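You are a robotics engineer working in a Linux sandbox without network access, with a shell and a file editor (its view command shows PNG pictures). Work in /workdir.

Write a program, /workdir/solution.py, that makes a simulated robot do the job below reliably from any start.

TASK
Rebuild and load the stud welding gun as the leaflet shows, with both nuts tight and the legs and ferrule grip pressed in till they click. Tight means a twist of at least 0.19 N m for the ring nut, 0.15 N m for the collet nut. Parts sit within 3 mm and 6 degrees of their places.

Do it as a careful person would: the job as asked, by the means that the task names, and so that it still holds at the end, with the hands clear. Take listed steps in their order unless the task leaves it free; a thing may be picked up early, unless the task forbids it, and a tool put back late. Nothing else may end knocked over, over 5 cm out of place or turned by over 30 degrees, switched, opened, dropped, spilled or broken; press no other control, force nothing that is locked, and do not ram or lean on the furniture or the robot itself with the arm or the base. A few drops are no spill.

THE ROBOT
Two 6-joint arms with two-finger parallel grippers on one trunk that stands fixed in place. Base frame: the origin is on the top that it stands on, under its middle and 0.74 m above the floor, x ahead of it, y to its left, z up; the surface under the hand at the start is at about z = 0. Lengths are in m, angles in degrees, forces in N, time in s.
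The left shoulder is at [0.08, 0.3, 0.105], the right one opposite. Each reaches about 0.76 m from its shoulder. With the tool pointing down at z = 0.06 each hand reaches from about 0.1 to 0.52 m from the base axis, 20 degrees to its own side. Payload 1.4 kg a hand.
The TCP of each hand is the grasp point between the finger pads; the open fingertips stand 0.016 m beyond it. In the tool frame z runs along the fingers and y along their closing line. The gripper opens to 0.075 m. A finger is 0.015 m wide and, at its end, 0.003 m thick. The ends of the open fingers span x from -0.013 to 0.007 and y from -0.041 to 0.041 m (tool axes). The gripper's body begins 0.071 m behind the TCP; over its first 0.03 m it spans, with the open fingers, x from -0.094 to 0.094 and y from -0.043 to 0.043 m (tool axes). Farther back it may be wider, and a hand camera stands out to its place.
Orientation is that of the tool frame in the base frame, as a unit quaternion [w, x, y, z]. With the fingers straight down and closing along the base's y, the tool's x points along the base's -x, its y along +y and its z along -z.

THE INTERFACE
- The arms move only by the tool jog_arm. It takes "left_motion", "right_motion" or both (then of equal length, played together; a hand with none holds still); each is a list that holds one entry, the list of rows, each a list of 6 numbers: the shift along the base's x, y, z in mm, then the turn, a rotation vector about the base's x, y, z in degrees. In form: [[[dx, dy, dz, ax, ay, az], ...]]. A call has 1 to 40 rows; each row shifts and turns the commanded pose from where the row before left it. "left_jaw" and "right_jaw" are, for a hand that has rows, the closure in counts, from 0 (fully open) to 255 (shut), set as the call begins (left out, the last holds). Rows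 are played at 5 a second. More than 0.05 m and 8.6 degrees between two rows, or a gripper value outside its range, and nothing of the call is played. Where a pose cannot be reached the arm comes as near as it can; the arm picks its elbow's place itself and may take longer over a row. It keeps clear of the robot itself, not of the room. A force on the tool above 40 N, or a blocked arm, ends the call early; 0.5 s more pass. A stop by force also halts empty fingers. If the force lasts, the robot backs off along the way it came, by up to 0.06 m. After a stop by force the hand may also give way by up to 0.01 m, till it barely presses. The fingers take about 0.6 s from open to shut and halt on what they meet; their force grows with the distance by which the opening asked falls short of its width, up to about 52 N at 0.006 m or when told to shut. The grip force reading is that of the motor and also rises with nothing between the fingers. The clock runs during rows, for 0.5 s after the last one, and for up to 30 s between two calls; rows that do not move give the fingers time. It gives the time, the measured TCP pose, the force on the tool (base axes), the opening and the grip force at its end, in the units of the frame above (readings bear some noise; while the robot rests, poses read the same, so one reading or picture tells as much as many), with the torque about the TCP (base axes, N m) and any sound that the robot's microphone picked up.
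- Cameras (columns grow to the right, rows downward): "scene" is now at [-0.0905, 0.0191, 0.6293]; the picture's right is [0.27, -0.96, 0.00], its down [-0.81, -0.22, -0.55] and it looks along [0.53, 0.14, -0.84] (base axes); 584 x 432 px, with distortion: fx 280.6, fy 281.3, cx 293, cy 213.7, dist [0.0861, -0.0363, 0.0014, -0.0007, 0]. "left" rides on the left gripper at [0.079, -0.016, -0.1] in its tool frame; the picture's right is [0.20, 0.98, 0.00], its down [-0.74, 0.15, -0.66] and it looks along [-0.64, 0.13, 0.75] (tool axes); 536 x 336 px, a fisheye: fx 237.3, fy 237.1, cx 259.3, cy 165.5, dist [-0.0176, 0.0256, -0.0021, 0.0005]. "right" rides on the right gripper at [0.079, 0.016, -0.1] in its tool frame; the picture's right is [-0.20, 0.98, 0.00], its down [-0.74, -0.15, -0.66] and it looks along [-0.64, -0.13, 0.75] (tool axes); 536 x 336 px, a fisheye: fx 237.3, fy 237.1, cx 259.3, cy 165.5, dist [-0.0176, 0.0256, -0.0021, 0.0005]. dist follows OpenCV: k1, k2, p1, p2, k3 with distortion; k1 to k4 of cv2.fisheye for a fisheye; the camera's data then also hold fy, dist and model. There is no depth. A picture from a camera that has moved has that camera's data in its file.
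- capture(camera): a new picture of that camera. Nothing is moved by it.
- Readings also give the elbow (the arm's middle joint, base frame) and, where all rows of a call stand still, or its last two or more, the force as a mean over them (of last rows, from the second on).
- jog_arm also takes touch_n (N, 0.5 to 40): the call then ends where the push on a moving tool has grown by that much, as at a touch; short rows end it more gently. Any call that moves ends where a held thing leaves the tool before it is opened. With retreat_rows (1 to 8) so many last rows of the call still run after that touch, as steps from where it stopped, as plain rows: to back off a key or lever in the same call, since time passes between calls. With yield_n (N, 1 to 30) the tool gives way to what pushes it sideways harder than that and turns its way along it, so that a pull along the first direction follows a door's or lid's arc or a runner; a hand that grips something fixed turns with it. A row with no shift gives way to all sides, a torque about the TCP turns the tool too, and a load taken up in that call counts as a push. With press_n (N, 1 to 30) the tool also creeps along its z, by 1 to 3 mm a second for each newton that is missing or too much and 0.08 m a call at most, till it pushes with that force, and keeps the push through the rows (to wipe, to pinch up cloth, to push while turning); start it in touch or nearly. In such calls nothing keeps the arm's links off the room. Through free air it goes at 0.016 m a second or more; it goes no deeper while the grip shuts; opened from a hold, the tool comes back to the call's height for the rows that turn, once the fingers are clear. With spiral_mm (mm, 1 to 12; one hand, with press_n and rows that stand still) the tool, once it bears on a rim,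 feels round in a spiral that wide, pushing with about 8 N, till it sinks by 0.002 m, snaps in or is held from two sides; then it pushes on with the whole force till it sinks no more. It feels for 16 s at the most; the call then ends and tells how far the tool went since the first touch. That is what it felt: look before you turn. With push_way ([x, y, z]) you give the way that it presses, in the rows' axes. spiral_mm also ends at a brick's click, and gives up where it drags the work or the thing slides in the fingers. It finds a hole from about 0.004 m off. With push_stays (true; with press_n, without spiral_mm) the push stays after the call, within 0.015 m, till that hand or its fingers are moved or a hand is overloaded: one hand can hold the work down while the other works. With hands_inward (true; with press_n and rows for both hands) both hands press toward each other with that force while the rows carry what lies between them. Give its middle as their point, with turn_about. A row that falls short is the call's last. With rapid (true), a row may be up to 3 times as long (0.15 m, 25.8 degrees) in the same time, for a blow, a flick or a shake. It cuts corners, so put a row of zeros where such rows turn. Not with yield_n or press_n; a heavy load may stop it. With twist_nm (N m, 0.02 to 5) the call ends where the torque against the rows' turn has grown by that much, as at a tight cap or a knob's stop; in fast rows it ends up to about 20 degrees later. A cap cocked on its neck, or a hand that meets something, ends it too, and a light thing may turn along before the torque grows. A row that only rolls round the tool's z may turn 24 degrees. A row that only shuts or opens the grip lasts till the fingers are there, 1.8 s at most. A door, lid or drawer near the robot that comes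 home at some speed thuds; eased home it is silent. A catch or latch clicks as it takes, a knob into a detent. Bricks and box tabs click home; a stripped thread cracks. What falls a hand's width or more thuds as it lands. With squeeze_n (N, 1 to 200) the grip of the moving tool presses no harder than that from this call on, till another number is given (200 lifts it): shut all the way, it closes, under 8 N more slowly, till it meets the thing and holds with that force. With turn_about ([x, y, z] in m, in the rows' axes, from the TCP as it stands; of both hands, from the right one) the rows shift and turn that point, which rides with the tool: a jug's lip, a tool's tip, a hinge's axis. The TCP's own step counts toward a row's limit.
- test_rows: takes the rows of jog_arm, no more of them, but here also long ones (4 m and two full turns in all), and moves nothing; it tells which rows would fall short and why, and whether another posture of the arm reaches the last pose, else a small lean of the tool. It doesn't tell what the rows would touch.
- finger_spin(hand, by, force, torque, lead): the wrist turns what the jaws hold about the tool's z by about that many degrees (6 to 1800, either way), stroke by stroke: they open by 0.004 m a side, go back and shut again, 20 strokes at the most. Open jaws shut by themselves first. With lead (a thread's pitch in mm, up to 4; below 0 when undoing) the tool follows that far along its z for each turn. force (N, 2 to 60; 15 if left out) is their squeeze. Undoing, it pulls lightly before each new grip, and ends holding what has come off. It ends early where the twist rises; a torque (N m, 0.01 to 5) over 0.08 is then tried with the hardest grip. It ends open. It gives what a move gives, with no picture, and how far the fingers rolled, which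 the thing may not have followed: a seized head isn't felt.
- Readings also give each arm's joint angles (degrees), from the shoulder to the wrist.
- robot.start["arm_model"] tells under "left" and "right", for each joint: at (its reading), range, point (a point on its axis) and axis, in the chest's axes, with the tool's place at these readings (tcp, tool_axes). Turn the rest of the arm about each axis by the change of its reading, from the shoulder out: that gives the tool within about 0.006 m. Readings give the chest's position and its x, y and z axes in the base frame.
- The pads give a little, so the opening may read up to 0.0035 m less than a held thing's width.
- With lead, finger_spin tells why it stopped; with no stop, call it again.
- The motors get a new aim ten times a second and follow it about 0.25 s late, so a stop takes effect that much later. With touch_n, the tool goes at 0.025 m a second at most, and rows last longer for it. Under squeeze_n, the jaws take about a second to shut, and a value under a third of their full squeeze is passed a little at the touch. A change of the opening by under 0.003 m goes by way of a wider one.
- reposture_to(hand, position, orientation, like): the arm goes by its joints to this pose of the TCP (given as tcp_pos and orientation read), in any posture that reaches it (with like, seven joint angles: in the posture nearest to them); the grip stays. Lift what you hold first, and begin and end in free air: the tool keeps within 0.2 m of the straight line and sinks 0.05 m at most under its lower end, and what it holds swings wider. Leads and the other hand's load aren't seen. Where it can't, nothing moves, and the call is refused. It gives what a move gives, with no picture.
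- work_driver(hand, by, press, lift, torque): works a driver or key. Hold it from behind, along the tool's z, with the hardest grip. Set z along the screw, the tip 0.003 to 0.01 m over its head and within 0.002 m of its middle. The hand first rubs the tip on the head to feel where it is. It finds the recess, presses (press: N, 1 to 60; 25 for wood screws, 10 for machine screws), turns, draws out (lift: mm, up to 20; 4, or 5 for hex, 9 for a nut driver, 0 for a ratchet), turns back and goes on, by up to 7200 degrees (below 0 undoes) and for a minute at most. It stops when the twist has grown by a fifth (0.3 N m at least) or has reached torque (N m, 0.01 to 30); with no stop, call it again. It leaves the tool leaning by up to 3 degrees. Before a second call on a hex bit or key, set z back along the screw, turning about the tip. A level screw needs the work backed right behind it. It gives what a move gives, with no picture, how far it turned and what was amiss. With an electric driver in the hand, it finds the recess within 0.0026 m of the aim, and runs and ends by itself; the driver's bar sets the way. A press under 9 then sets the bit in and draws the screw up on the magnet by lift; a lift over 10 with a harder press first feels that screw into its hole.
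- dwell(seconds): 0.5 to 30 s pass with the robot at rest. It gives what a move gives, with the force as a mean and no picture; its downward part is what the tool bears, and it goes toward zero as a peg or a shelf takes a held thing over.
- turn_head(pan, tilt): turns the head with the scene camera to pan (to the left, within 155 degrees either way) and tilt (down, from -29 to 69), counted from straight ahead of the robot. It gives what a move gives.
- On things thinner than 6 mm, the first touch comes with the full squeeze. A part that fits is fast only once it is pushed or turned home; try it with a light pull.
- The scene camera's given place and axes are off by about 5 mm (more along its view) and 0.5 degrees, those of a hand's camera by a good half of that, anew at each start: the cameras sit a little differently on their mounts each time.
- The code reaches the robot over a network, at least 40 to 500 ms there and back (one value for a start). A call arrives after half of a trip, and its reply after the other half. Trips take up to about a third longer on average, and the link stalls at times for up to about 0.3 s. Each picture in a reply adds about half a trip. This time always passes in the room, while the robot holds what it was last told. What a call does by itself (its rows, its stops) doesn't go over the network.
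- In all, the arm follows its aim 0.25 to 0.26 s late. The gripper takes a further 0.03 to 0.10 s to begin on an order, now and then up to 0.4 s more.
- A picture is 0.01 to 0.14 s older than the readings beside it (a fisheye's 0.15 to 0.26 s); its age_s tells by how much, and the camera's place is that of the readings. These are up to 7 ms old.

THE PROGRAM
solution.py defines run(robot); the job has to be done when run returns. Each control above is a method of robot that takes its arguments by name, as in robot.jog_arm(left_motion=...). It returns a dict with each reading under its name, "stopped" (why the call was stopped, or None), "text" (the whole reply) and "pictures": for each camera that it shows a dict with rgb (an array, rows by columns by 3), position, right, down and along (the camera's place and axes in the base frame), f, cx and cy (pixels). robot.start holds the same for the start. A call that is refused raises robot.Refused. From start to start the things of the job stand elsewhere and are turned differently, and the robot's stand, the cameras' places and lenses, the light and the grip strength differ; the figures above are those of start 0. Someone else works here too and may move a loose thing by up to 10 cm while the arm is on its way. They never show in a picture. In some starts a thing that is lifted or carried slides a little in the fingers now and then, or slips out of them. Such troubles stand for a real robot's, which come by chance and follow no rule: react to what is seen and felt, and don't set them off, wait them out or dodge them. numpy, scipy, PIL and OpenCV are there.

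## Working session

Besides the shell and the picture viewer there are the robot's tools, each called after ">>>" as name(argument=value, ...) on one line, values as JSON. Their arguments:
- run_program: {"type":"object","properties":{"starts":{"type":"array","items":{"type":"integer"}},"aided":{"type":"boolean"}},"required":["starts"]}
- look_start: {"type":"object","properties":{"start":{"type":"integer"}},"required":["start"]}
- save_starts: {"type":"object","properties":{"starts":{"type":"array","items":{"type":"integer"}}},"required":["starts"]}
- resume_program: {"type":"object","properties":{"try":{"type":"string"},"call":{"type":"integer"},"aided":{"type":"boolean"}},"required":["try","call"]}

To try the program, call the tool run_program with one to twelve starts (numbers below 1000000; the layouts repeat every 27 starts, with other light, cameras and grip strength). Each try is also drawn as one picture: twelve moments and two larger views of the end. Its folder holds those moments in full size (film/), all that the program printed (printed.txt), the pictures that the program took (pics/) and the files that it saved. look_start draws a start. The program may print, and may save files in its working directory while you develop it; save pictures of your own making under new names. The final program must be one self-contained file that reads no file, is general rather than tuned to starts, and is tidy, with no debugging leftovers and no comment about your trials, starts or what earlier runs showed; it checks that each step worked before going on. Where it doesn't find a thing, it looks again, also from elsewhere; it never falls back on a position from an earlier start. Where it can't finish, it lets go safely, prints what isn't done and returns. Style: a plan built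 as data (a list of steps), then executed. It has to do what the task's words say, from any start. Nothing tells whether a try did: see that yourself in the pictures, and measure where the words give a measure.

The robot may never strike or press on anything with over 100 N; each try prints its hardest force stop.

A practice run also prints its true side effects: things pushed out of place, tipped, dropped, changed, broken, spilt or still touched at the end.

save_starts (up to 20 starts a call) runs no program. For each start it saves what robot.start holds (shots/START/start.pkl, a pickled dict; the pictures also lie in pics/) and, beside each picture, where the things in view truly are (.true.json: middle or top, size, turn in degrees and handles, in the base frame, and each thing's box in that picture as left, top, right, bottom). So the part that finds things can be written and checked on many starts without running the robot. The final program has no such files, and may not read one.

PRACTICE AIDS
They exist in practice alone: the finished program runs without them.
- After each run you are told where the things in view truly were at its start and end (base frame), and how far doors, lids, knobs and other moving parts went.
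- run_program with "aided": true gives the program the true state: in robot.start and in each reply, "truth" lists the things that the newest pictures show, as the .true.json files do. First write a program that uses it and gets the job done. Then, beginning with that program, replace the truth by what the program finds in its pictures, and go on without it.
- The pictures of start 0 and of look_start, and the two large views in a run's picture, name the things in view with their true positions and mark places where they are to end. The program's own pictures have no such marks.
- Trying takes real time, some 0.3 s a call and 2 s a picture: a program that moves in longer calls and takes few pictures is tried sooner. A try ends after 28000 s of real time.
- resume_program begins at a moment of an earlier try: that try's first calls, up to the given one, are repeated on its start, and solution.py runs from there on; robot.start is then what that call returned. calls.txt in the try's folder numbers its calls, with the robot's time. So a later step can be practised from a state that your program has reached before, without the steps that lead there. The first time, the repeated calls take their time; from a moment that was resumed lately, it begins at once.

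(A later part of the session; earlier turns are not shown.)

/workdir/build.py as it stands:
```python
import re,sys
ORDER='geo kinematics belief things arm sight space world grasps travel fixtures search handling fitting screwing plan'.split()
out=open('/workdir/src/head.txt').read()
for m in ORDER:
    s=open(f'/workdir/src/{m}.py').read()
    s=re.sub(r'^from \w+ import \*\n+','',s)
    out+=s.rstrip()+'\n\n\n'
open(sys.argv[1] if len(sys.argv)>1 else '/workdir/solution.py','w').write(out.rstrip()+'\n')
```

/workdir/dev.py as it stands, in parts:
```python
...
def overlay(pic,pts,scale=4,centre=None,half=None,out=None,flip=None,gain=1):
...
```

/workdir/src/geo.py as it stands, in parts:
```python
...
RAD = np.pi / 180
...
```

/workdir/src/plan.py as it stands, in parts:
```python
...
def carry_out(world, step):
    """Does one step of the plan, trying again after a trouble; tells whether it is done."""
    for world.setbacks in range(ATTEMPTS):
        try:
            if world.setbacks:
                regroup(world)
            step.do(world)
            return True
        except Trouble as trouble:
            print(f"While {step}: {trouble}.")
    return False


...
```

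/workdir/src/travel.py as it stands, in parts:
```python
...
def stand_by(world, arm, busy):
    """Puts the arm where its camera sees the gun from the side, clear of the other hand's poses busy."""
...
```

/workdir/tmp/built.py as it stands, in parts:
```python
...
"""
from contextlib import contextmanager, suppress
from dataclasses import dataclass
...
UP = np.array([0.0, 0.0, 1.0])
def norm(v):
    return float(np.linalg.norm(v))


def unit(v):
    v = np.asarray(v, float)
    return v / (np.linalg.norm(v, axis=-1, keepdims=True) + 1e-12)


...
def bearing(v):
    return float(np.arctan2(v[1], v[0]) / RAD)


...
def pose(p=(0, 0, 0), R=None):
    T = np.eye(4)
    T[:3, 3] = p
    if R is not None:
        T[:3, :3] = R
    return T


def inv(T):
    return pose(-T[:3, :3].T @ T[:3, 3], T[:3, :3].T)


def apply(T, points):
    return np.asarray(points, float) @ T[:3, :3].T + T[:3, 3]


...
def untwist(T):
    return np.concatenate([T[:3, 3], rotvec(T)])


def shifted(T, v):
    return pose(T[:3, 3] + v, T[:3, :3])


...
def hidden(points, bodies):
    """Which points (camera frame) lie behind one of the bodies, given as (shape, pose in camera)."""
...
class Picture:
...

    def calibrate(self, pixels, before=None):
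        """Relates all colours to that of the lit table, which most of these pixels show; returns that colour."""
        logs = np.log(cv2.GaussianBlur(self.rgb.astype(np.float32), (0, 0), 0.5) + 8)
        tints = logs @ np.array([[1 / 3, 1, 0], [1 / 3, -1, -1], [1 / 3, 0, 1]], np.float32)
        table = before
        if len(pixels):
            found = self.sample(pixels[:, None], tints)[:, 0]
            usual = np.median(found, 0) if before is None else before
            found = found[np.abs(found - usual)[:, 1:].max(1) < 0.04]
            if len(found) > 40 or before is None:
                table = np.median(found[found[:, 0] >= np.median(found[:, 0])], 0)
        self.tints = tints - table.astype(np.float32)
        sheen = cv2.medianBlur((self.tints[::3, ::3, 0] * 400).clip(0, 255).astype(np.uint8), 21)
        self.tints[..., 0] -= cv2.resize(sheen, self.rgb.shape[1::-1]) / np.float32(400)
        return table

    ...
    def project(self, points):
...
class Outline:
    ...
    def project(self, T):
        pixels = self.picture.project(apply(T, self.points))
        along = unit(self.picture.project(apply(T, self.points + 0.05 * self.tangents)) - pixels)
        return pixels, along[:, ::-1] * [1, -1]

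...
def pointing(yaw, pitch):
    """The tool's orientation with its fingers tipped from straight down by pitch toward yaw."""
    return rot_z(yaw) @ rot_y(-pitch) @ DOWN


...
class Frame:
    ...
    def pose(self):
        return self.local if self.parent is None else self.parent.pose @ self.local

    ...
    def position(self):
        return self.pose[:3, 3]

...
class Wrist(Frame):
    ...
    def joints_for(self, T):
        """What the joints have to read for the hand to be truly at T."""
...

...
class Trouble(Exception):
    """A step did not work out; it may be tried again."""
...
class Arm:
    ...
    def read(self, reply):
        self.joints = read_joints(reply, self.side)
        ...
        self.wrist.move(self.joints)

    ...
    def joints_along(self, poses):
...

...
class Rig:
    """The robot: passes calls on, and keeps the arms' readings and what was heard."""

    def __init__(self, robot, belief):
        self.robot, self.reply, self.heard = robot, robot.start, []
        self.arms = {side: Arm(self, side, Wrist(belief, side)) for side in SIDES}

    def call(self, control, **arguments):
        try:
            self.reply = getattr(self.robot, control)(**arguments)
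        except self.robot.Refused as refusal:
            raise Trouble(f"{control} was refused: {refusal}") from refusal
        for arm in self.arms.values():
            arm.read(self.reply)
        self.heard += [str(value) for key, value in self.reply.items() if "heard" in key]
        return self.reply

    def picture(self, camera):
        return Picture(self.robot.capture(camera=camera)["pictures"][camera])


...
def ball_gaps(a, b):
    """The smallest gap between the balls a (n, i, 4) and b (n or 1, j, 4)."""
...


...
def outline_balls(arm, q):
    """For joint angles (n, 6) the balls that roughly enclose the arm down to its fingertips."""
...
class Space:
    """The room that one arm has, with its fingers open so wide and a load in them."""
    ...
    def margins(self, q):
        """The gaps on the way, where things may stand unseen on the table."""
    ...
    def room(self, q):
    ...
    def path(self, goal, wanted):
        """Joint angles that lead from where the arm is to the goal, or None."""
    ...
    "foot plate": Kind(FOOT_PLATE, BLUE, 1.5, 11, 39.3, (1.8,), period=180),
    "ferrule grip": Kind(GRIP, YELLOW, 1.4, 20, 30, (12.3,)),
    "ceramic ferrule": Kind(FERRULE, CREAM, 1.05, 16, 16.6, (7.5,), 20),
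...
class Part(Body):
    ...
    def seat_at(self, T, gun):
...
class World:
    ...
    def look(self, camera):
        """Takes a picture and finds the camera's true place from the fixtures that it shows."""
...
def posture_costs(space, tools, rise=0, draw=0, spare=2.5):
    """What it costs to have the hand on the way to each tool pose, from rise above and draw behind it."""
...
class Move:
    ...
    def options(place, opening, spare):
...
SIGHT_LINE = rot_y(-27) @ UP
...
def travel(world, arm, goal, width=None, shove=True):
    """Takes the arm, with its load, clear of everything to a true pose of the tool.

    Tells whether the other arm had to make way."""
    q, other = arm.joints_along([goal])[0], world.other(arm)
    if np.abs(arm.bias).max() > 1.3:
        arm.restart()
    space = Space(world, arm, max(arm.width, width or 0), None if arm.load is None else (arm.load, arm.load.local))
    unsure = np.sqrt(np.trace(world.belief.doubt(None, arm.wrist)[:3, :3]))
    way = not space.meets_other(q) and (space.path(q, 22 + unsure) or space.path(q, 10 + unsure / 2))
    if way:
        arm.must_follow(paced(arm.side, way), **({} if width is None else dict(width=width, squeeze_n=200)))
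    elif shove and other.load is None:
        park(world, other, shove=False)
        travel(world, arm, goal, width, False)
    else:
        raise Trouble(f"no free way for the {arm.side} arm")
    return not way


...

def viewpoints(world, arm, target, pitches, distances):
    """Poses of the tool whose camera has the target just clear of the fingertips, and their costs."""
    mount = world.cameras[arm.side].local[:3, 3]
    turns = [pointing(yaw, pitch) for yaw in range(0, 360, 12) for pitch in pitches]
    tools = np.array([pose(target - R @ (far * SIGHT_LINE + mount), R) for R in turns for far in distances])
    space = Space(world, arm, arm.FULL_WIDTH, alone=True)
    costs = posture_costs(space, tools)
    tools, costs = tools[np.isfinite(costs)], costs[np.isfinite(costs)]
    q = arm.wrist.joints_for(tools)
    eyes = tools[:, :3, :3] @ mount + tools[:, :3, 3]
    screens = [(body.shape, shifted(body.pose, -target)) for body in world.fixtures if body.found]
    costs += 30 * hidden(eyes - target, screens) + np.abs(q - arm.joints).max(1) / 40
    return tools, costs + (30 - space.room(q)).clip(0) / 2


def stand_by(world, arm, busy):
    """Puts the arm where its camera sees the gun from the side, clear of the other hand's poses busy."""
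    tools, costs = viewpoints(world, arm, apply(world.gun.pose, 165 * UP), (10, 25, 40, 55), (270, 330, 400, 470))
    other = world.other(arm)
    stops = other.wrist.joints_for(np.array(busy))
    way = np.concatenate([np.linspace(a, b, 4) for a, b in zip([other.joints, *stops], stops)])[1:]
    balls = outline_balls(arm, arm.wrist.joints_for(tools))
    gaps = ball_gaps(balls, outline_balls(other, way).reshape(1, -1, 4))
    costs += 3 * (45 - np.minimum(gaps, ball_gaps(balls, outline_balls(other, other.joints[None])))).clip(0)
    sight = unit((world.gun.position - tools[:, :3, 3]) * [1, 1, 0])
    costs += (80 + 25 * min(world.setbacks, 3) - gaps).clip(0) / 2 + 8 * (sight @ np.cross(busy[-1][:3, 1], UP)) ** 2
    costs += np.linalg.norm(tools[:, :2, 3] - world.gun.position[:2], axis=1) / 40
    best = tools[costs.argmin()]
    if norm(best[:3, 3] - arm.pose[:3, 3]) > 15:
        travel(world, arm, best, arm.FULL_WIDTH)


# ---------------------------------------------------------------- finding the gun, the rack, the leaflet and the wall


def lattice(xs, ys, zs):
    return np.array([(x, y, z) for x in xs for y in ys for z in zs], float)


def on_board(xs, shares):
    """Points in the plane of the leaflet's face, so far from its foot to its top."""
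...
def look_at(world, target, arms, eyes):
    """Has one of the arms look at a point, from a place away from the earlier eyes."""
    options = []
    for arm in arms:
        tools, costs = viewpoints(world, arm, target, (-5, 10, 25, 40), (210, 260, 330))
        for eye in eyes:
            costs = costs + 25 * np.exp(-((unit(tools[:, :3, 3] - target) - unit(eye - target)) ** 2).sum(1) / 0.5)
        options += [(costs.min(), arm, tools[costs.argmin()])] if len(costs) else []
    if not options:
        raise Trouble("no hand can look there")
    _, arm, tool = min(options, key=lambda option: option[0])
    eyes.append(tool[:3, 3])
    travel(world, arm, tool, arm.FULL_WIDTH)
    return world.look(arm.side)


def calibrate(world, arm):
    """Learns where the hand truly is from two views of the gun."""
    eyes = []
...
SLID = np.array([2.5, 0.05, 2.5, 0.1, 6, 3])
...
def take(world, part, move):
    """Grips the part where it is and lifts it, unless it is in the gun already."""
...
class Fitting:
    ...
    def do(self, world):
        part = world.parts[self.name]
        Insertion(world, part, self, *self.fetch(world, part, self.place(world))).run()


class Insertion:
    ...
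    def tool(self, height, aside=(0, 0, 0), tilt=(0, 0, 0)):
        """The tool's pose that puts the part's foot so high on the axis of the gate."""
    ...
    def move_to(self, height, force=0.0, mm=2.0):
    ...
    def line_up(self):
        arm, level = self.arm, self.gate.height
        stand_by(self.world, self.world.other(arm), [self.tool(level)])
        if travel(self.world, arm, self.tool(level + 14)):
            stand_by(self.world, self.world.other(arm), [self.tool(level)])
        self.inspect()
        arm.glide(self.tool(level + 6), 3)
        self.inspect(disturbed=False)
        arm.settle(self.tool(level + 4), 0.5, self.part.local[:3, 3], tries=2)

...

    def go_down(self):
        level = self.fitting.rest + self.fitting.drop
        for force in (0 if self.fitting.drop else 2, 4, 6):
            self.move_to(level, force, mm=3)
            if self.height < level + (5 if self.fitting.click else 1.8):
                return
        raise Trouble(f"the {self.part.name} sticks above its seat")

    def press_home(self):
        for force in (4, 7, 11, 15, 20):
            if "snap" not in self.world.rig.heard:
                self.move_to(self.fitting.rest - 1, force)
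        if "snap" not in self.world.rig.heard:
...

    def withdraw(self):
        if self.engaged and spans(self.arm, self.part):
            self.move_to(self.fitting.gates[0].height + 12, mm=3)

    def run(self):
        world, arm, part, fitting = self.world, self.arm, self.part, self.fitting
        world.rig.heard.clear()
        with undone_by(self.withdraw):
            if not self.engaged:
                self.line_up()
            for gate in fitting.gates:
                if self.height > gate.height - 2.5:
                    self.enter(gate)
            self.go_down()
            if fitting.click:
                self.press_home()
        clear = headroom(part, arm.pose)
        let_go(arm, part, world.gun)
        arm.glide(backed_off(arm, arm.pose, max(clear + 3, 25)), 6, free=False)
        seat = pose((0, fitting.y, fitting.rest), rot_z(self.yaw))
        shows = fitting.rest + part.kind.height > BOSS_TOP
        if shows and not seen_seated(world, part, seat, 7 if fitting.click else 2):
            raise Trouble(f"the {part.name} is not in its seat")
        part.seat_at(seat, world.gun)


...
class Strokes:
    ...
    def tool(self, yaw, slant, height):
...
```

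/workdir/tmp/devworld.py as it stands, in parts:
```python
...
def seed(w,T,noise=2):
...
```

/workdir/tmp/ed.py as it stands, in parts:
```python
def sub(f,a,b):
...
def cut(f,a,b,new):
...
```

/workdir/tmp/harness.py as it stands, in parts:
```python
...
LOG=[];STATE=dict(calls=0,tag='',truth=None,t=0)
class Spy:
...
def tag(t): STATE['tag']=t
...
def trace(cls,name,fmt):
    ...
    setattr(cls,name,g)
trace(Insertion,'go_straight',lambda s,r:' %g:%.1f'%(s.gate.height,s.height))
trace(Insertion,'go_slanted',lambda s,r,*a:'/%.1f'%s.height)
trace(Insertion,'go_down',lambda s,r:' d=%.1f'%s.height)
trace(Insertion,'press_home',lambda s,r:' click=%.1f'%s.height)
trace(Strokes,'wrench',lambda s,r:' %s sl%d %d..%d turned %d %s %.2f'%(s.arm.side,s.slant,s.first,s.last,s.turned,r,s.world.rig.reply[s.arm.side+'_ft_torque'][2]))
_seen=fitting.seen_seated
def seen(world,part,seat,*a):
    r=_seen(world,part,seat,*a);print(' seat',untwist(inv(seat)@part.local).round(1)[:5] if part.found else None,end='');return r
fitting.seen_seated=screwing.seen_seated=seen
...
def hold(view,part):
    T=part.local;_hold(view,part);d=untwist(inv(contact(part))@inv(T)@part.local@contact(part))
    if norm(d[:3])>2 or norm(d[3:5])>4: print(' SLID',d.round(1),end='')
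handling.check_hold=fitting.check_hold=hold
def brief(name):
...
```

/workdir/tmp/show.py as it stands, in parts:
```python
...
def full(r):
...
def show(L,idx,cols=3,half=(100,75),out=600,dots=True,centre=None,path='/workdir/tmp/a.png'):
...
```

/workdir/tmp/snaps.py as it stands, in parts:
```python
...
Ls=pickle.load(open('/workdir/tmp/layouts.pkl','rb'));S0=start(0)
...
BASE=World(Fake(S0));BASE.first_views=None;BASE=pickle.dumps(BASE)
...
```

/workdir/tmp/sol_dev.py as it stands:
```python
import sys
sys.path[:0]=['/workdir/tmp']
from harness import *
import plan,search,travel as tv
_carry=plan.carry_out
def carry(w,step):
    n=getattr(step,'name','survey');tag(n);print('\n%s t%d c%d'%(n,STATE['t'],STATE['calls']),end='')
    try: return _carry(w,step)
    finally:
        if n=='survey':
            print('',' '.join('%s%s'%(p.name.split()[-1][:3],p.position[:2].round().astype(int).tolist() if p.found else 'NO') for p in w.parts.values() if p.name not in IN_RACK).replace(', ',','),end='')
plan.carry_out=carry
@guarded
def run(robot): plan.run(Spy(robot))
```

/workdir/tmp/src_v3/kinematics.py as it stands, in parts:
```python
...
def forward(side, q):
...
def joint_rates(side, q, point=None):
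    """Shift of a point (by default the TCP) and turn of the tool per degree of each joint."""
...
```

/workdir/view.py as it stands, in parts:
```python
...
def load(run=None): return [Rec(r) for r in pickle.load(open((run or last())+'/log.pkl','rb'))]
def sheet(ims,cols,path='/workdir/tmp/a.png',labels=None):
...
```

```bash
cd /workdir && cat > tmp/t.py <<'EOF'
from dev import *
from kinematics import *
import glob
for s in (108,115,112,129):
    d=glob.glob('/workdir/runs/034_start%d'%s)[0];M=pickle.load(open(d+'/moves.pkl','rb'))
    ms=[m for m in M if m['tag']=='ferrule grip' and not m['free'] and np.any(m['push'])]
    print('==',s)
    for m in ms[:8]:
        T=forward(m['side'],m['q1']);G=forward(m['side'],m['path'][-1]);A=forward(m['side'],m['a1'])
        print(m['call'],m['side'],'q',m['q1'].round(0),'push',np.round(m['push'],1),'miss',(m['path'][-1]-m['q1']).round(1),'dz %.1f'%(T[2,3]-G[2,3]),'pitch %.0f'%(np.arccos(-T[2,2])/RAD),m['done'])
EOF
./py tmp/t.py; grep -n "" runs/034_start108/calls.txt | sed -n 425,440p | cut -c1-260
```

```text
== 108
432 left q [-36. -16.   7. -22.   2.   3.] push [ 0.   0.3  0.4  0.9 -0.   0. ] miss [ 0.2  0.4 -0.  -0.1 -0.2  0. ] dz 1.5 pitch 31 True
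433 left q [-36. -16.   7. -22.   2.   3.] push [ 0.   0.7  0.9  1.8 -0.1  0. ] miss [ 0.   0.3  0.1 -0.2 -0.   0. ] dz 1.7 pitch 31 True
434 left q [-36. -16.   7. -22.   2.   3.] push [ 0.   1.2  1.6  3.2 -0.2  0. ] miss [ 0.2  0.2  0.2 -0.3 -0.1  0. ] dz 1.2 pitch 31 True
435 left q [-36. -16.   7. -22.   2.   3.] push [ 0.   1.9  2.5  5.  -0.3  0. ] miss [ 0.   0.1  0.1 -0.3  0.1  0. ] dz 0.5 pitch 31 True
436 left q [-36. -16.   7. -22.   2.   3.] push [ 0.   2.6  3.3  6.7 -0.3  0. ] miss [ 0.1 -0.   0.  -0.4  0.   0.1] dz -0.5 pitch 30 True
437 left q [-36. -15.   7. -22.   2.   3.] push [ 0.   3.4  4.4  8.8 -0.4  0. ] miss [ 0.1 -0.3 -0.1 -0.7  0.1  0. ] dz -3.0 pitch 29 True
451 left q [-36. -14.   2. -17.   2.   3.] push [ 0.   0.4  0.5  1.1 -0.  -0. ] miss [ 0.1 -0.2 -0.1 -1.  -0.1  0.1] dz -2.9 pitch 29 True
453 left q [-36. -15.   6. -21.   2.   3.] push [ 0.   0.3  0.4  0.9 -0.  -0. ] miss [ 0.1 -0.1  0.5 -0.5 -0.1 -0. ] dz 1.7 pitch 30 True
== 115
481 right q [ 57.   8.  -4. -56.  -7.  -7.] push [ 0.   0.8  0.8  2.6  0.1 -0. ] miss [ 0.1 -0.  -0.3 -0.8 -0.1 -0.1] dz -4.8 pitch 53 True
483 right q [ 57.   7.  -2. -59.  -7.  -7.] push [ 0.   0.8  0.8  2.6  0.1 -0. ] miss [-0.   0.1 -0.3  0.2  0.2  0.2] dz -1.2 pitch 54 True
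484 right q [ 57.   7.  -1. -60.  -7.  -7.] push [ 0.   0.7  0.6  2.1  0.1 -0. ] miss [-0.1 -0.1  0.4 -0.2  0.2  0.2] dz 1.8 pitch 54 True
485 right q [ 57.   7.  -0. -61.  -7.  -7.] push [ 0.   1.3  1.2  4.2  0.2 -0. ] miss [-0.1  0.1 -0.   0.2  0.2 -0. ] dz 1.5 pitch 54 True
486 right q [ 57.   7.  -0. -61.  -7.  -7.] push [ 0.   2.3  2.2  7.3  0.3 -0. ] miss [ 0.  -0.  -0.   0.1  0.2 -0.1] dz 0.0 pitch 54 True
487 right q [ 57.   7.   0. -60.  -7.  -6.] push [ 0.   3.7  3.4 11.5  0.6 -0. ] miss [-0.1 -0.  -0.2 -0.2  0.3 -0.1] dz -2.3 pitch 54 True
488 right q [ 57.   7.   0. -61.  -7.  -7.] push [ 0.   5.   4.6 15.5  0.8 -0.1] miss [-0.   0.2 -0.3  1.   0.5  0.2] dz 2.2 pitch 55 False
508 right q [ 54.  11.  -7. -53.   4.   1.] push [ 0.   0.8  0.8  2.5 -0.1 -0. ] miss [ 0.3 -0.5 -0.3 -0.1 -0.1 -0.2] dz -6.8 pitch 50 True
== 112
460 left q [-21.  -3.  -5. -24.   2.   1.] push [ 0.   0.5  0.6  1.3 -0.1  0. ] miss [ 0.2 -0.2 -0.4 -0.  -0.1 -0. ] dz -3.7 pitch 31 True
461 left q [-20.  -3.  -3. -25.   2.   1.] push [ 0.   0.4  0.5  0.9 -0.1  0. ] miss [-0.2 -0.5  0.5 -0.6  0.1 -0. ] dz -0.9 pitch 32 True
== 129
520 left q [-55.  -2.  -4. -21.  -0.   1.] push [ 0.   0.5  0.5  1.   0.  -0. ] miss [-0.   0.4 -0.5  0.5  0.   0.3] dz -0.3 pitch 27 True
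425:425 860.6 s capture
426:426 861.6 s capture
427:427 863.2 s jog_arm
428:428 864.4 s jog_arm
429:429 866.2 s jog_arm
430:430 868.4 s jog_arm
431:431 870.4 s jog_arm
432:432 872.0 s jog_arm
433:433 873.4 s jog_arm
434:434 874.8 s jog_arm
435:435 876.0 s jog_arm
436:436 877.2 s jog_arm
437:437 878.4 s jog_arm
438:438 882.6 s jog_arm
439:439 883.8 s jog_arm
440:440 885.0 s jog_arm
```

```bash
cd /workdir && ./py tmp/show.py 034_start108 | grep "ferrule grip" | head -24
```

```text
125 left ferrule grip 409 finger:0.65 rack:0.78 rack:0.81 grip:0.77 grip:0.78
126 left ferrule grip 411 finger:0.66 rack:0.72 rack:0.75 grip:0.72
127 left ferrule grip 414 finger:0.66 rack:0.71 rack:0.72 grip:0.67
128 left ferrule grip 420 finger:0.54 rack:0.81 rack:0.81 grip:0.65 grip:0.67
129 left ferrule grip 422 finger:0.52 body:0.72 body:0.73 rack:0.73 rack:0.73 grip:0.71 grip:0.70 stud:0.68 stud:0.70
130 right ferrule grip 423 finger:0.76 rack:0.61 rack:0.61 body:0.79 body:0.79 grip:0.69 stud:0.71 stud:0.65
131 left ferrule grip 425 finger:0.52 body:0.73 body:0.72 rack:0.76 rack:0.76 grip:0.69 grip:0.69 stud:0.69 stud:0.70
132 right ferrule grip 426 finger:0.76 rack:0.57 rack:0.62 body:0.80 body:0.80 grip:0.72 stud:0.75 stud:0.75
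133 left ferrule grip 442 finger:0.53 body:0.75 body:0.76 rack:0.77 rack:0.77 grip:0.71 grip:0.71 stud:0.70 stud:0.70
134 right ferrule grip 443 finger:0.75 rack:0.59 rack:0.62 body:0.80 body:0.80 grip:0.75 stud:0.75 stud:0.63
135 left ferrule grip 445 finger:0.52 body:0.77 body:0.77 rack:0.73 rack:0.74 grip:0.69 grip:0.70 stud:0.68 stud:0.68
136 right ferrule grip 446 finger:0.76 rack:0.56 rack:0.60 body:0.80 body:0.80 grip:0.67 stud:0.74 stud:0.71
137 left ferrule grip 468 finger:0.52 body:0.76 body:0.76 rack:0.72 rack:0.72 grip:0.70 grip:0.70 stud:0.65 stud:0.65
138 right ferrule grip 469 finger:0.75 body:0.73 body:0.73 grip:0.67 stud:0.61 stud:0.64
139 left ferrule grip 471 finger:0.53 body:0.75 body:0.76 rack:0.71 rack:0.71 grip:0.70 grip:0.69 stud:0.62 stud:0.63
140 right ferrule grip 472 finger:0.74 body:0.74 body:0.75 grip:0.70 stud:0.57 stud:0.63
141 left ferrule grip 480 finger:0.52 body:0.73 body:0.75 rack:0.72 rack:0.73 grip:0.67 grip:0.67 plate:0.75
142 right ferrule grip 481 finger:0.74 body:0.72 body:0.74 grip:0.55 grip:0.69 plate:0.59
143 right ferrule grip 498 finger:0.78 rack:0.68 rack:0.68 body:0.73 body:0.73
144 right ferrule grip 500 finger:0.78 body:0.80 body:0.79 rack:0.75 rack:0.76 ferrul:0.91
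145 left ferrule grip 504 finger:0.53 body:0.75 body:0.75 rack:0.75 rack:0.75 grip:0.71 grip:0.71 stud:0.73 stud:0.74
146 right ferrule grip 505 finger:0.75 rack:0.71 rack:0.72 body:0.80 body:0.80 grip:0.73 stud:0.72 stud:0.66
147 left ferrule grip 507 finger:0.52 body:0.74 body:0.75 rack:0.75 rack:0.75 grip:0.71 grip:0.70 stud:0.66 stud:0.66
148 right ferrule grip 508 finger:0.75 rack:0.70 rack:0.71 body:0.80 body:0.81 grip:0.72 stud:0.71 stud:0.68
```

```bash
cd /workdir && cat > tmp/t.py <<'EOF'
from show import *
import sys
from things import *
ims=[];lab=[]
for s in (108,115,112,129):
    L=load(glob.glob('/workdir/runs/034_start%d'%s)[0]);idx=[i for i,r in enumerate(L) if r['tag']=='ferrule grip' and r['parents'].get('ferrule grip') in ('left','right')]
    for k,i in enumerate(idx):
        r=L[i];side=r['parents']['ferrule grip'];T=inv(r['poses']['ferrule grip'])@r['wrists'][side]
        if r['cam']!=side and k<14: print(s,i,side,'tips z',apply(T,[(-4.5,0,15.6),(7.5,0,15.6)])[:,2].round(1),'pitch %.0f'%(np.arccos(-T[2,2])/RAD),'close dir in gun %.0f'%bearing((inv(r['poses']['gun body'])@r['wrists'][side])[:,1]))
    ob=[i for i in idx if L[i]['cam']!=L[i]['parents']['ferrule grip']]
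    for i in ob[1:4:2] if len(ob)>3 else ob[:2]:
        r=L[i];p=full(r);c=p.project(apply(inv(r['camT']),apply(r['poses']['gun body'],215*UP)))
        ims.append(overlay(p,[],centre=c,half=(50,45),out=450,gain=1.3));lab.append('%d %d'%(s,i))
sheet(ims,4,labels=lab)
EOF
./py tmp/t.py
```

```text
108 130 left tips z [14.8  9. ] pitch 29 close dir in gun 60
108 132 left tips z [14.8  9.1] pitch 29 close dir in gun 60
108 134 left tips z [14.8  9.1] pitch 28 close dir in gun 60
108 136 left tips z [14.8  9.1] pitch 29 close dir in gun 60
108 138 left tips z [14.8  9.1] pitch 28 close dir in gun 60
108 140 left tips z [14.9  9.2] pitch 28 close dir in gun 60
115 140 right tips z [22.9 13.5] pitch 51 close dir in gun 140
115 142 right tips z [23.9 14.1] pitch 55 close dir in gun 140
115 144 right tips z [23.  13.5] pitch 52 close dir in gun 150
115 146 right tips z [23.1 13.6] pitch 52 close dir in gun 150
115 147 right tips z [23.1 13.6] pitch 52 close dir in gun 150
115 148 right tips z [23.1 13.6] pitch 52 close dir in gun 150
115 150 right tips z [22.  12.4] pitch 54 close dir in gun 150
112 139 left tips z [17.7 11.6] pitch 30 close dir in gun 120
112 141 left tips z [17.8 11.7] pitch 30 close dir in gun 120
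129 144 left tips z [17.6 11.7] pitch 29 close dir in gun -10
129 146 left tips z [17.6 11.7] pitch 29 close dir in gun -10
```

View /workdir/tmp/a.png

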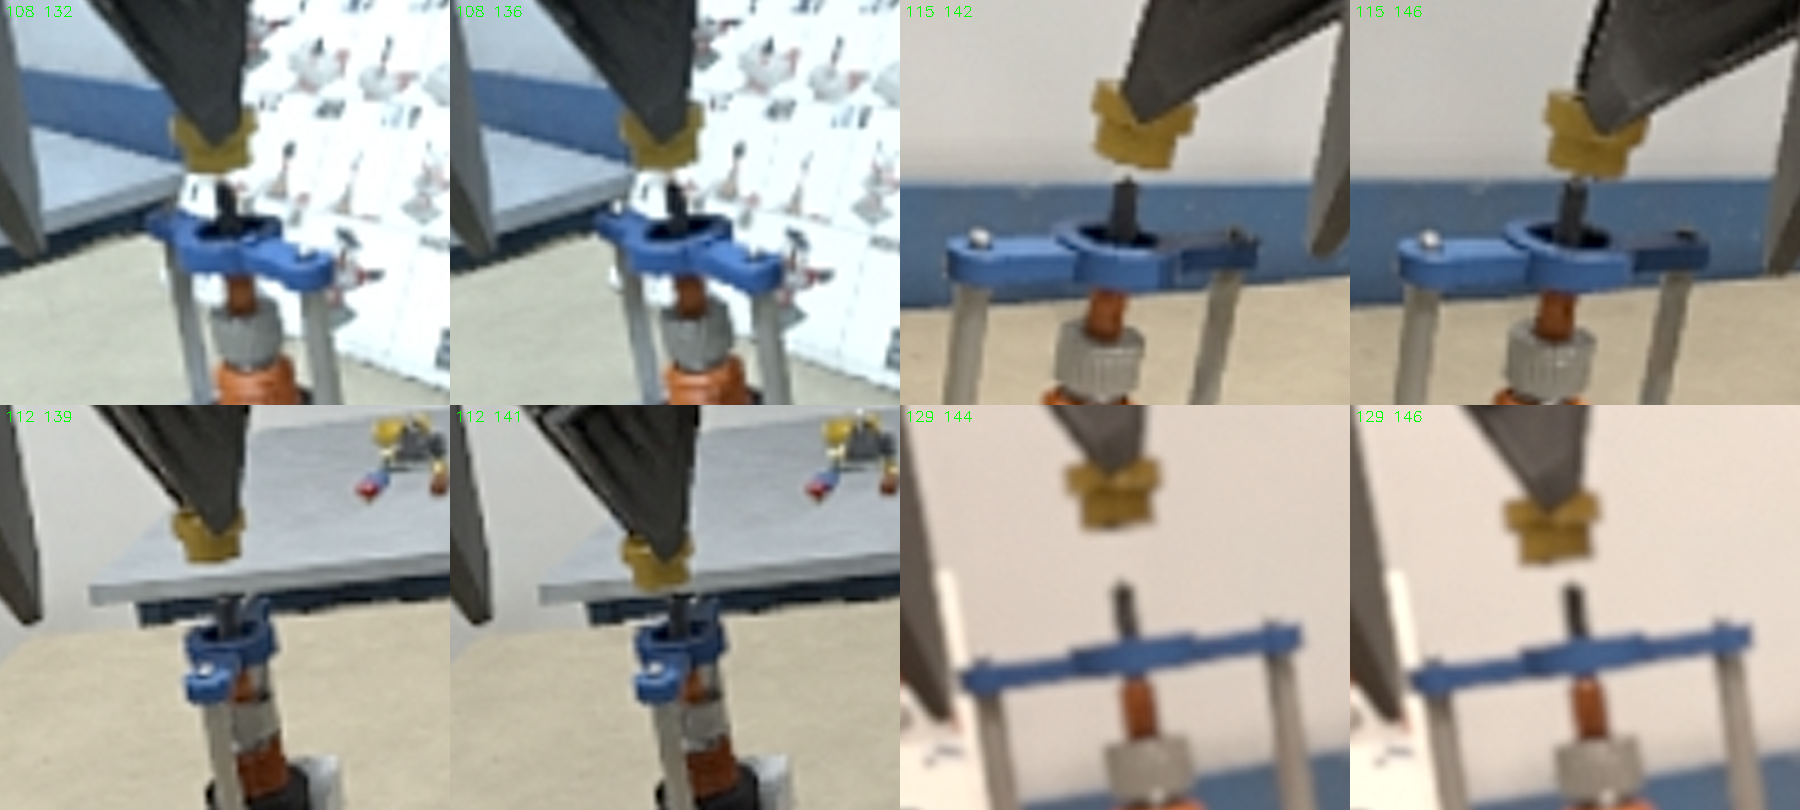

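```bash
cd /workdir && cat > tmp/t.py <<'EOF'
from dev import *
from kinematics import *
import glob
for d in sorted(glob.glob('/workdir/runs/03[24]_start*')):
    M=pickle.load(open(d+'/moves.pkl','rb'));o=[]
    for t in ('first gun leg','second gun leg','ferrule grip'):
        ms=[m for m in M if m['tag']==t and not m['free'] and np.any(m['push'])]
        if ms:
            m=ms[-1];J=joint_rates(m['side'],m['q1']);K=np.array([80.0, 80, 80, 10, 10, 10]) * 1000 * RAD ** 2
            f=np.linalg.lstsq(J[:3].T,m['push']*K,rcond=None)[0];o.append('%s %.0fN p%.0f'%(t[:6],-f[2],np.arccos(-forward(m['side'],m['q1'])[2,2])/RAD))
    print(d[-12:],o)
EOF
./py tmp/t.py; ./py tmp/show.py 034_start129 | grep -n "ring nut" | head -8
```

```text
/032_start16 []
/032_start20 ['first  4N p51', 'second 4N p33', 'ferrul 4N p56']
/032_start21 ['first  2N p30', 'second 4N p32', 'ferrul 2N p31']
s/032_start3 ['first  4N p31', 'second 2N p40', 'ferrul 2N p37']
s/032_start6 []
034_start108 ['first  4N p39', 'second 2N p35', 'ferrul 1N p31']
034_start112 ['first  4N p32', 'second 4N p28', 'ferrul 2N p32']
034_start115 ['first  4N p47', 'second 2N p29', 'ferrul 11N p52']
034_start124 []
034_start129 ['first  4N p31', 'second 4N p33', 'ferrul 2N p27']
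29:28 right ring nut 77 finger:0.63 body:0.52 body:0.62 nut:0.72 nut:0.72 nut:0.72
30:29 right ring nut 79 finger:0.60 body:0.37 body:0.57 nut:0.69 nut:0.69
31:30 right ring nut 82 finger:0.59 nut:0.69 nut:0.68
32:31 right ring nut 86 finger:0.49 body:0.41 body:0.56 nut:0.57 nut:0.56
33:32 right ring nut 96 finger:0.52 body:0.58 body:0.58 rack:0.70 rack:0.71 nut:0.64 nut:0.65 piston:0.47 piston:0.53
34:33 left ring nut 97 finger:0.54 body:0.65 body:0.67 rack:0.62 rack:0.41 nut:0.59 nut:0.62 piston:0.61 piston:0.66
35:34 right ring nut 99 finger:0.53 body:0.57 body:0.58 rack:0.71 rack:0.73 nut:0.60 nut:0.61 piston:0.58 piston:0.61
36:35 left ring nut 100 finger:0.57 body:0.66 body:0.67 rack:0.66 rack:0.45 nut:0.66 nut:0.71 piston:0.56 piston:0.59
```

```bash
cd /workdir && cat > tmp/t.py <<'EOF'
from snaps import *
import show,time,travel as tv
L=show.load(glob.glob('/workdir/runs/034_start129')[0]);M=pickle.load(open('/workdir/runs/034_start129/moves.pkl','rb'))
for m in M:
    if 72<m['call']<97: print(m['call'],m['side'],m['q0'].round(),m['q1'].round(),len(m['path']))
r=L[31];w=pickle.loads(BASE);seed(w,Ls[21],0)
for k,a in w.arms.items(): a.joints=a.wrist.joints=r['joints'][k];a.width=r['width'][k]
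busy=[L[32]['wrists']['right']]
def fake(world,arm,goal,width=None,shove=True):
    q=arm.joints_along([goal])[0];sp=Space(world,arm,75);print('start',arm.joints.round(),sp.margins(arm.joints[None]).round(),'goal',q.round(),sp.margins(q[None]).round())
    t=time.time();print(sp.path(q,12),time.time()-t)
tv.travel=fake;tv.stand_by(w,w.arms['left'],busy)
EOF
./py tmp/t.py
```

```text
74 left [-52.  -4.   6. -29. -12. -19.] [-103.  -29.   25.  -12.   54.   71.] 16
75 left [-103.  -29.   25.  -12.   54.   71.] [ 15. -35.  -5. -12.   0.   1.] 20
76 right [ 82. -31.   7. -13. -20. -26.] [ 76.  43. -30. -45.  -2.  -4.] 17
78 right [ 76.  43. -30. -45.  -2.  -4.] [ 75.  49. -34. -47.  -2.  -3.] 6
80 right [ 75.  49. -34. -47.  -2.  -3.] [ 75.  49. -33. -48.  -1.  -3.] 1
81 right [ 75.  49. -33. -48.  -1.  -3.] [ 75.  51. -34. -49.  -2.  -3.] 4
83 right [ 75.  51. -34. -49.  -2.  -3.] [ 76.  51. -33. -50.  -2.  -3.] 1
85 right [ 76.  51. -33. -50.  -2.  -3.] [ 76.  46. -31. -46.  -2.  -3.] 8
91 left [ 15. -35.  -6. -12.   0.   0.] [ 15. -35.  -5. -12.  -0.  -0.] 2
93 right [ 76.  46. -31. -46.  -2.  -3.] [-14. -35.  -5. -11.  -1.  -0.] 37
94 left [ 15. -35.  -5. -12.  -0.  -0.] [-67. -40.  10.  -6.  13.  17.] 14
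95 right [-15. -36.  -5. -11.  -1.  -0.] [ 62.   4.  -6. -29.   2.   4.] 18
start [ 15. -35.  -6. -12.   0.   0.] [[ 88.  99. 324. 279. 101.  45.  81. 279.]] goal [-109.  -22.   21.   -5.   55.   82.] [[ 64.  37. 182. 137. 106. -31.  25. 137.]]
[array([ 14.82, -35.1 ,  -5.6 , -12.1 ,   0.32,   0.49]), array([-110.79,  -36.29,   -7.53,  -27.44,   47.45,   78.18]), array([-109.44,  -22.39,   21.06,   -5.16,   54.74,   82.08])] 0.22930216789245605
```

```bash
cd /workdir && cat > tmp/t.py <<'EOF'
from ed import *
cut('travel','''    tools, costs = tools[np.isfinite(costs)], costs''','''# NOPE''','') if 0 else None
cut('travel','def viewpoints(',None,'''def viewpoints(world, arm, target, pitches, distances):
    """Poses of the tool whose camera has the target just clear of the fingertips, and their costs."""
    mount = world.cameras[arm.side].local[:3, 3]
    turns = [pointing(yaw, pitch) for yaw in range(0, 360, 12) for pitch in pitches]
    tools = np.array([pose(target - R @ (far * SIGHT_LINE + mount), R) for R in turns for far in distances])
    space = Space(world, arm, arm.FULL_WIDTH, alone=True)
    costs = posture_costs(space, tools)
    tools, costs = tools[np.isfinite(costs)], costs[np.isfinite(costs)]
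    if not len(costs):
        raise Trouble(f"the {arm.side} hand cannot look there")
    q = arm.wrist.joints_for(tools)
    eyes = tools[:, :3, :3] @ mount + tools[:, :3, 3]
    screens = [(body.shape, shifted(body.pose, -target)) for body in world.fixtures if body.found]
    costs += 30 * hidden(eyes - target, screens) + np.abs(q - arm.joints).max(1) / 40
    return tools, costs + (30 - space.room(q)).clip(0) / 2


def travel_to_best(world, arm, tools, costs, shove):
    """Takes the open hand to the cheapest of the poses that there is a way to."""
    for _ in range(3):
        best = tools[costs.argmin()]
        with suppress(Trouble):
            if norm(best[:3, 3] - arm.pose[:3, 3]) > 15:
                travel(world, arm, best, arm.FULL_WIDTH, shove)
            return
        costs = costs + 1e3 * (np.linalg.norm(tools[:, :3, 3] - best[:3, 3], axis=1) < 110)
    raise Trouble(f"no free way for the {arm.side} arm")


def stand_by(world, arm, busy):
    """Puts the arm where its camera sees the gun from the side, clear of the other hand's poses busy.

    Where there is no such place, it stays."""
    with suppress(Trouble):
        tools, costs = viewpoints(world, arm, apply(world.gun.pose, 165 * UP), (10, 25, 40, 55), (270, 330, 400, 470))
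        other = world.other(arm)
        stops = other.wrist.joints_for(np.array(busy))
        way = np.concatenate([np.linspace(a, b, 4) for a, b in zip([other.joints, *stops], stops)])[1:]
        balls = outline_balls(arm, arm.wrist.joints_for(tools))
        gaps = ball_gaps(balls, outline_balls(other, way).reshape(1, -1, 4))
        costs += 3 * (45 - np.minimum(gaps, ball_gaps(balls, outline_balls(other, other.joints[None])))).clip(0)
        sight = unit((world.gun.position - tools[:, :3, 3]) * [1, 1, 0])
        costs += (80 + 25 * min(world.setbacks, 3) - gaps).clip(0) / 2 + 8 * (sight @ np.cross(busy[-1][:3, 1], UP)) ** 2
        costs += np.linalg.norm(tools[:, :2, 3] - world.gun.position[:2], axis=1) / 40
        travel_to_best(world, arm, tools, costs, False)
''')
sub('travel','''    """Takes the arm, with its load, clear of everything to a true pose of the tool.

    Tells whether the other arm had to make way."""''','''    """Takes the arm, with its load, clear of everything to a true pose of the tool; the other may have to make way."""''')
sub('travel','''        raise Trouble(f"no free way for the {arm.side} arm")
    return not way
''','''        raise Trouble(f"no free way for the {arm.side} arm")
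''')
cut('search','''    options = []
    for arm in arms:''','''def calibrate(''','''    options = []
    for arm in arms:
        with suppress(Trouble):
            tools, costs = viewpoints(world, arm, target, (-5, 10, 25, 40), (210, 260, 330, 420))
            for eye in eyes:
                costs += 25 * np.exp(-2 * ((unit(tools[:, :3, 3] - target) - unit(eye - target)) ** 2).sum(1))
            options.append((arm, tools, costs + np.linalg.norm(tools[:, :3, 3] - target, axis=1) / 40))
    if not options:
        raise Trouble("no hand can look there")
    arm, tools, costs = min(options, key=lambda option: option[2].min())
    travel_to_best(world, arm, tools, costs, True)
    eyes.append(arm.pose[:3, 3])
    return world.look(arm.side)


''')
sub('fitting','''        stand_by(self.world, self.world.other(arm), [self.tool(level)])
        if travel(self.world, arm, self.tool(level + 14)):
            stand_by(self.world, self.world.other(arm), [self.tool(level)])
''','''        travel(self.world, arm, self.tool(level + 14))
        stand_by(self.world, self.world.other(arm), [self.tool(level)])
''')
cut('fitting','''    def go_down(self):''','''    def withdraw(self):''','''    def go_down(self):
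        """Lowers the part to its seat; one that clicks is pressed till it does."""
        level, click = self.fitting.rest + self.fitting.drop, self.fitting.click
        for force in (2, 4, 6, 9) if click else (0 if self.fitting.drop else 2, 4, 6):
            with suppress(Trouble):
                self.move_to(level - click * (force > 2), force, mm=3)
            if self.world.rig.clicked if click else self.height < level + 1.8:
                return
        if self.height > level + 5:
            raise Trouble(f"the {self.part.name} sticks above its seat")

''')
sub('fitting','''        world.rig.heard.clear()
''','')
sub('fitting','''            if fitting.click:
                self.press_home()
''','')
sub('fitting','''        part.seat_at(seat, world.gun)
''','''        if fitting.click and not world.rig.clicked:
            raise Trouble(f"the {part.name} did not click")
        part.seat_at(seat, world.gun)
''')
sub('fitting','''        part = world.parts[self.name]
        Insertion''','''        part = world.parts[self.name]
        if not world.setbacks:
            world.rig.clicked = False
        Insertion''')
sub('arm','''keeps the arms' readings and what was heard."""''','''keeps the arms' readings and whether a catch was last heard to take."""''')
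sub('arm','self.robot, self.reply, self.heard = robot, robot.start, []','self.robot, self.reply, self.clicked = robot, robot.start, False')
sub('arm','''        self.heard += [str(value) for key, value in self.reply.items() if "heard" in key]
        return self.reply
''','''        return self.listen(self.reply)

    def listen(self, reply):
        for sound in re.findall("snap|pop", str([value for key, value in reply.items() if "heard" in key])):
            self.clicked = sound == "snap"
        return reply
''')
sub('arm','Picture(self.robot.capture(camera=camera)["pictures"][camera])','Picture(self.listen(self.robot.capture(camera=camera))["pictures"][camera])')
sub('geo','from contextlib','import re\nfrom contextlib')
sub('world','30, (12.3,))','30, (13,))')
sub('plan','''        except Trouble as trouble:
''','''        except (Trouble, ValueError) as trouble:
''')
s=open('/workdir/tmp/harness.py').read()
s=s.replace("trace(Insertion,'press_home',lambda s,r:' click=%.1f'%s.height)\n","")
s=s.replace("trace(Insertion,'go_down',lambda s,r:' d=%.1f'%s.height)","trace(Insertion,'go_down',lambda s,r:' d=%.1f%s'%(s.height,'c' if s.world.rig.clicked else ''))")
s=s.replace("""r=_seen(world,part,seat,*a);print(' seat',untwist(inv(seat)@part.local).round(1)[:5] if part.found else None,end='');return r""","""r=_seen(world,part,seat,*a);d=untwist(inv(seat)@part.local)
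    if not r or norm(d[:2])>1.8 or abs(d[2])>1.6: print(' seat',d.round(1)[:5] if part.found else None,end='')
    return r""")
s=s.replace("if norm(d[:3])>2 or norm(d[3:5])>4: print(' SLID',d.round(1),end='')","if norm(d[:3])>4 or norm(d[3:5])>8: print(' SLID',d.round().astype(int),end='')")
s+='''
def dump(w,name):
    r,fv,rep=w.rig.robot,w.first_views,w.rig.reply;w.rig.robot=w.first_views=None;w.rig.reply={k:v for k,v in rep.items() if k!='pictures'}
    pickle.dump(w,open(name+'.pkl','wb'));w.rig.robot,w.first_views,w.rig.reply=r,fv,rep
'''
open('/workdir/tmp/harness.py','w').write(s)
open('/workdir/tmp/sol_dev.py','w').write('''import sys
sys.path[:0]=['/workdir/tmp']
from harness import *
import plan,search,travel as tv,builtins
_carry=plan.carry_out;W={}
def say(text):
    e=sys.exc_info()[1]
    if e is None: return print('\\n'+text)
    w=W['w'];n=STATE['tag'];dump(w,'trouble%d'%STATE['calls'])
    fr=traceback.extract_tb(e.__traceback__)
    p=w.parts.get(n)
    print('\\n  !! c%d i%d'%(STATE['calls'],len(LOG)-1),e,'@',' '.join(f.name for f in fr[-3:]),*([p.position.round().astype(int),'true',brief(n)] if p else []),end='')
    if not isinstance(e,Trouble): print(traceback.format_exc()[-500:])
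plan.print=say
def carry(w,step):
    W['w']=w;n=getattr(step,'name','survey');tag(n);print(' |%s t%d'%(n.split()[-1],STATE['t']),end='')
    try: return _carry(w,step)
    finally:
        if n=='survey': print(' c%d'%STATE['calls'],*[p.name+' MISSING' for p in w.parts.values() if not p.found],end='')
plan.carry_out=carry
@guarded
def run(robot): plan.run(Spy(robot))
''')
s=open('/workdir/tmp/harness.py').read()
s=s.replace("trace(Insertion,'go_straight',lambda s,r:' %g:%.1f'%(s.gate.height,s.height))","trace(Insertion,'go_straight',lambda s,r:' %g:%.0f'%(s.gate.height,s.height) if s.height>s.gate.height-1 else '')")
s=s.replace("lambda s,r,*a:'/%.1f'%s.height","lambda s,r,*a:'/%.0f'%s.height")
s=s.replace("""lambda s,r:' %s sl%d %d..%d turned %d %s %.2f'%(s.arm.side,s.slant,s.first,s.last,s.turned,r,""","""lambda s,r:' %d%s %.2f'%(s.turned,'' if r else ' no',""")
open('/workdir/tmp/harness.py','w').write(s)
EOF
./py tmp/t.py; cp tmp/sol_dev.py solution.py; ./py -c "import solution" && python3 build.py tmp/built.py; grep -rhi "heard" runs/034_start115/calls.txt | head -3
```

```text
(no output)
```

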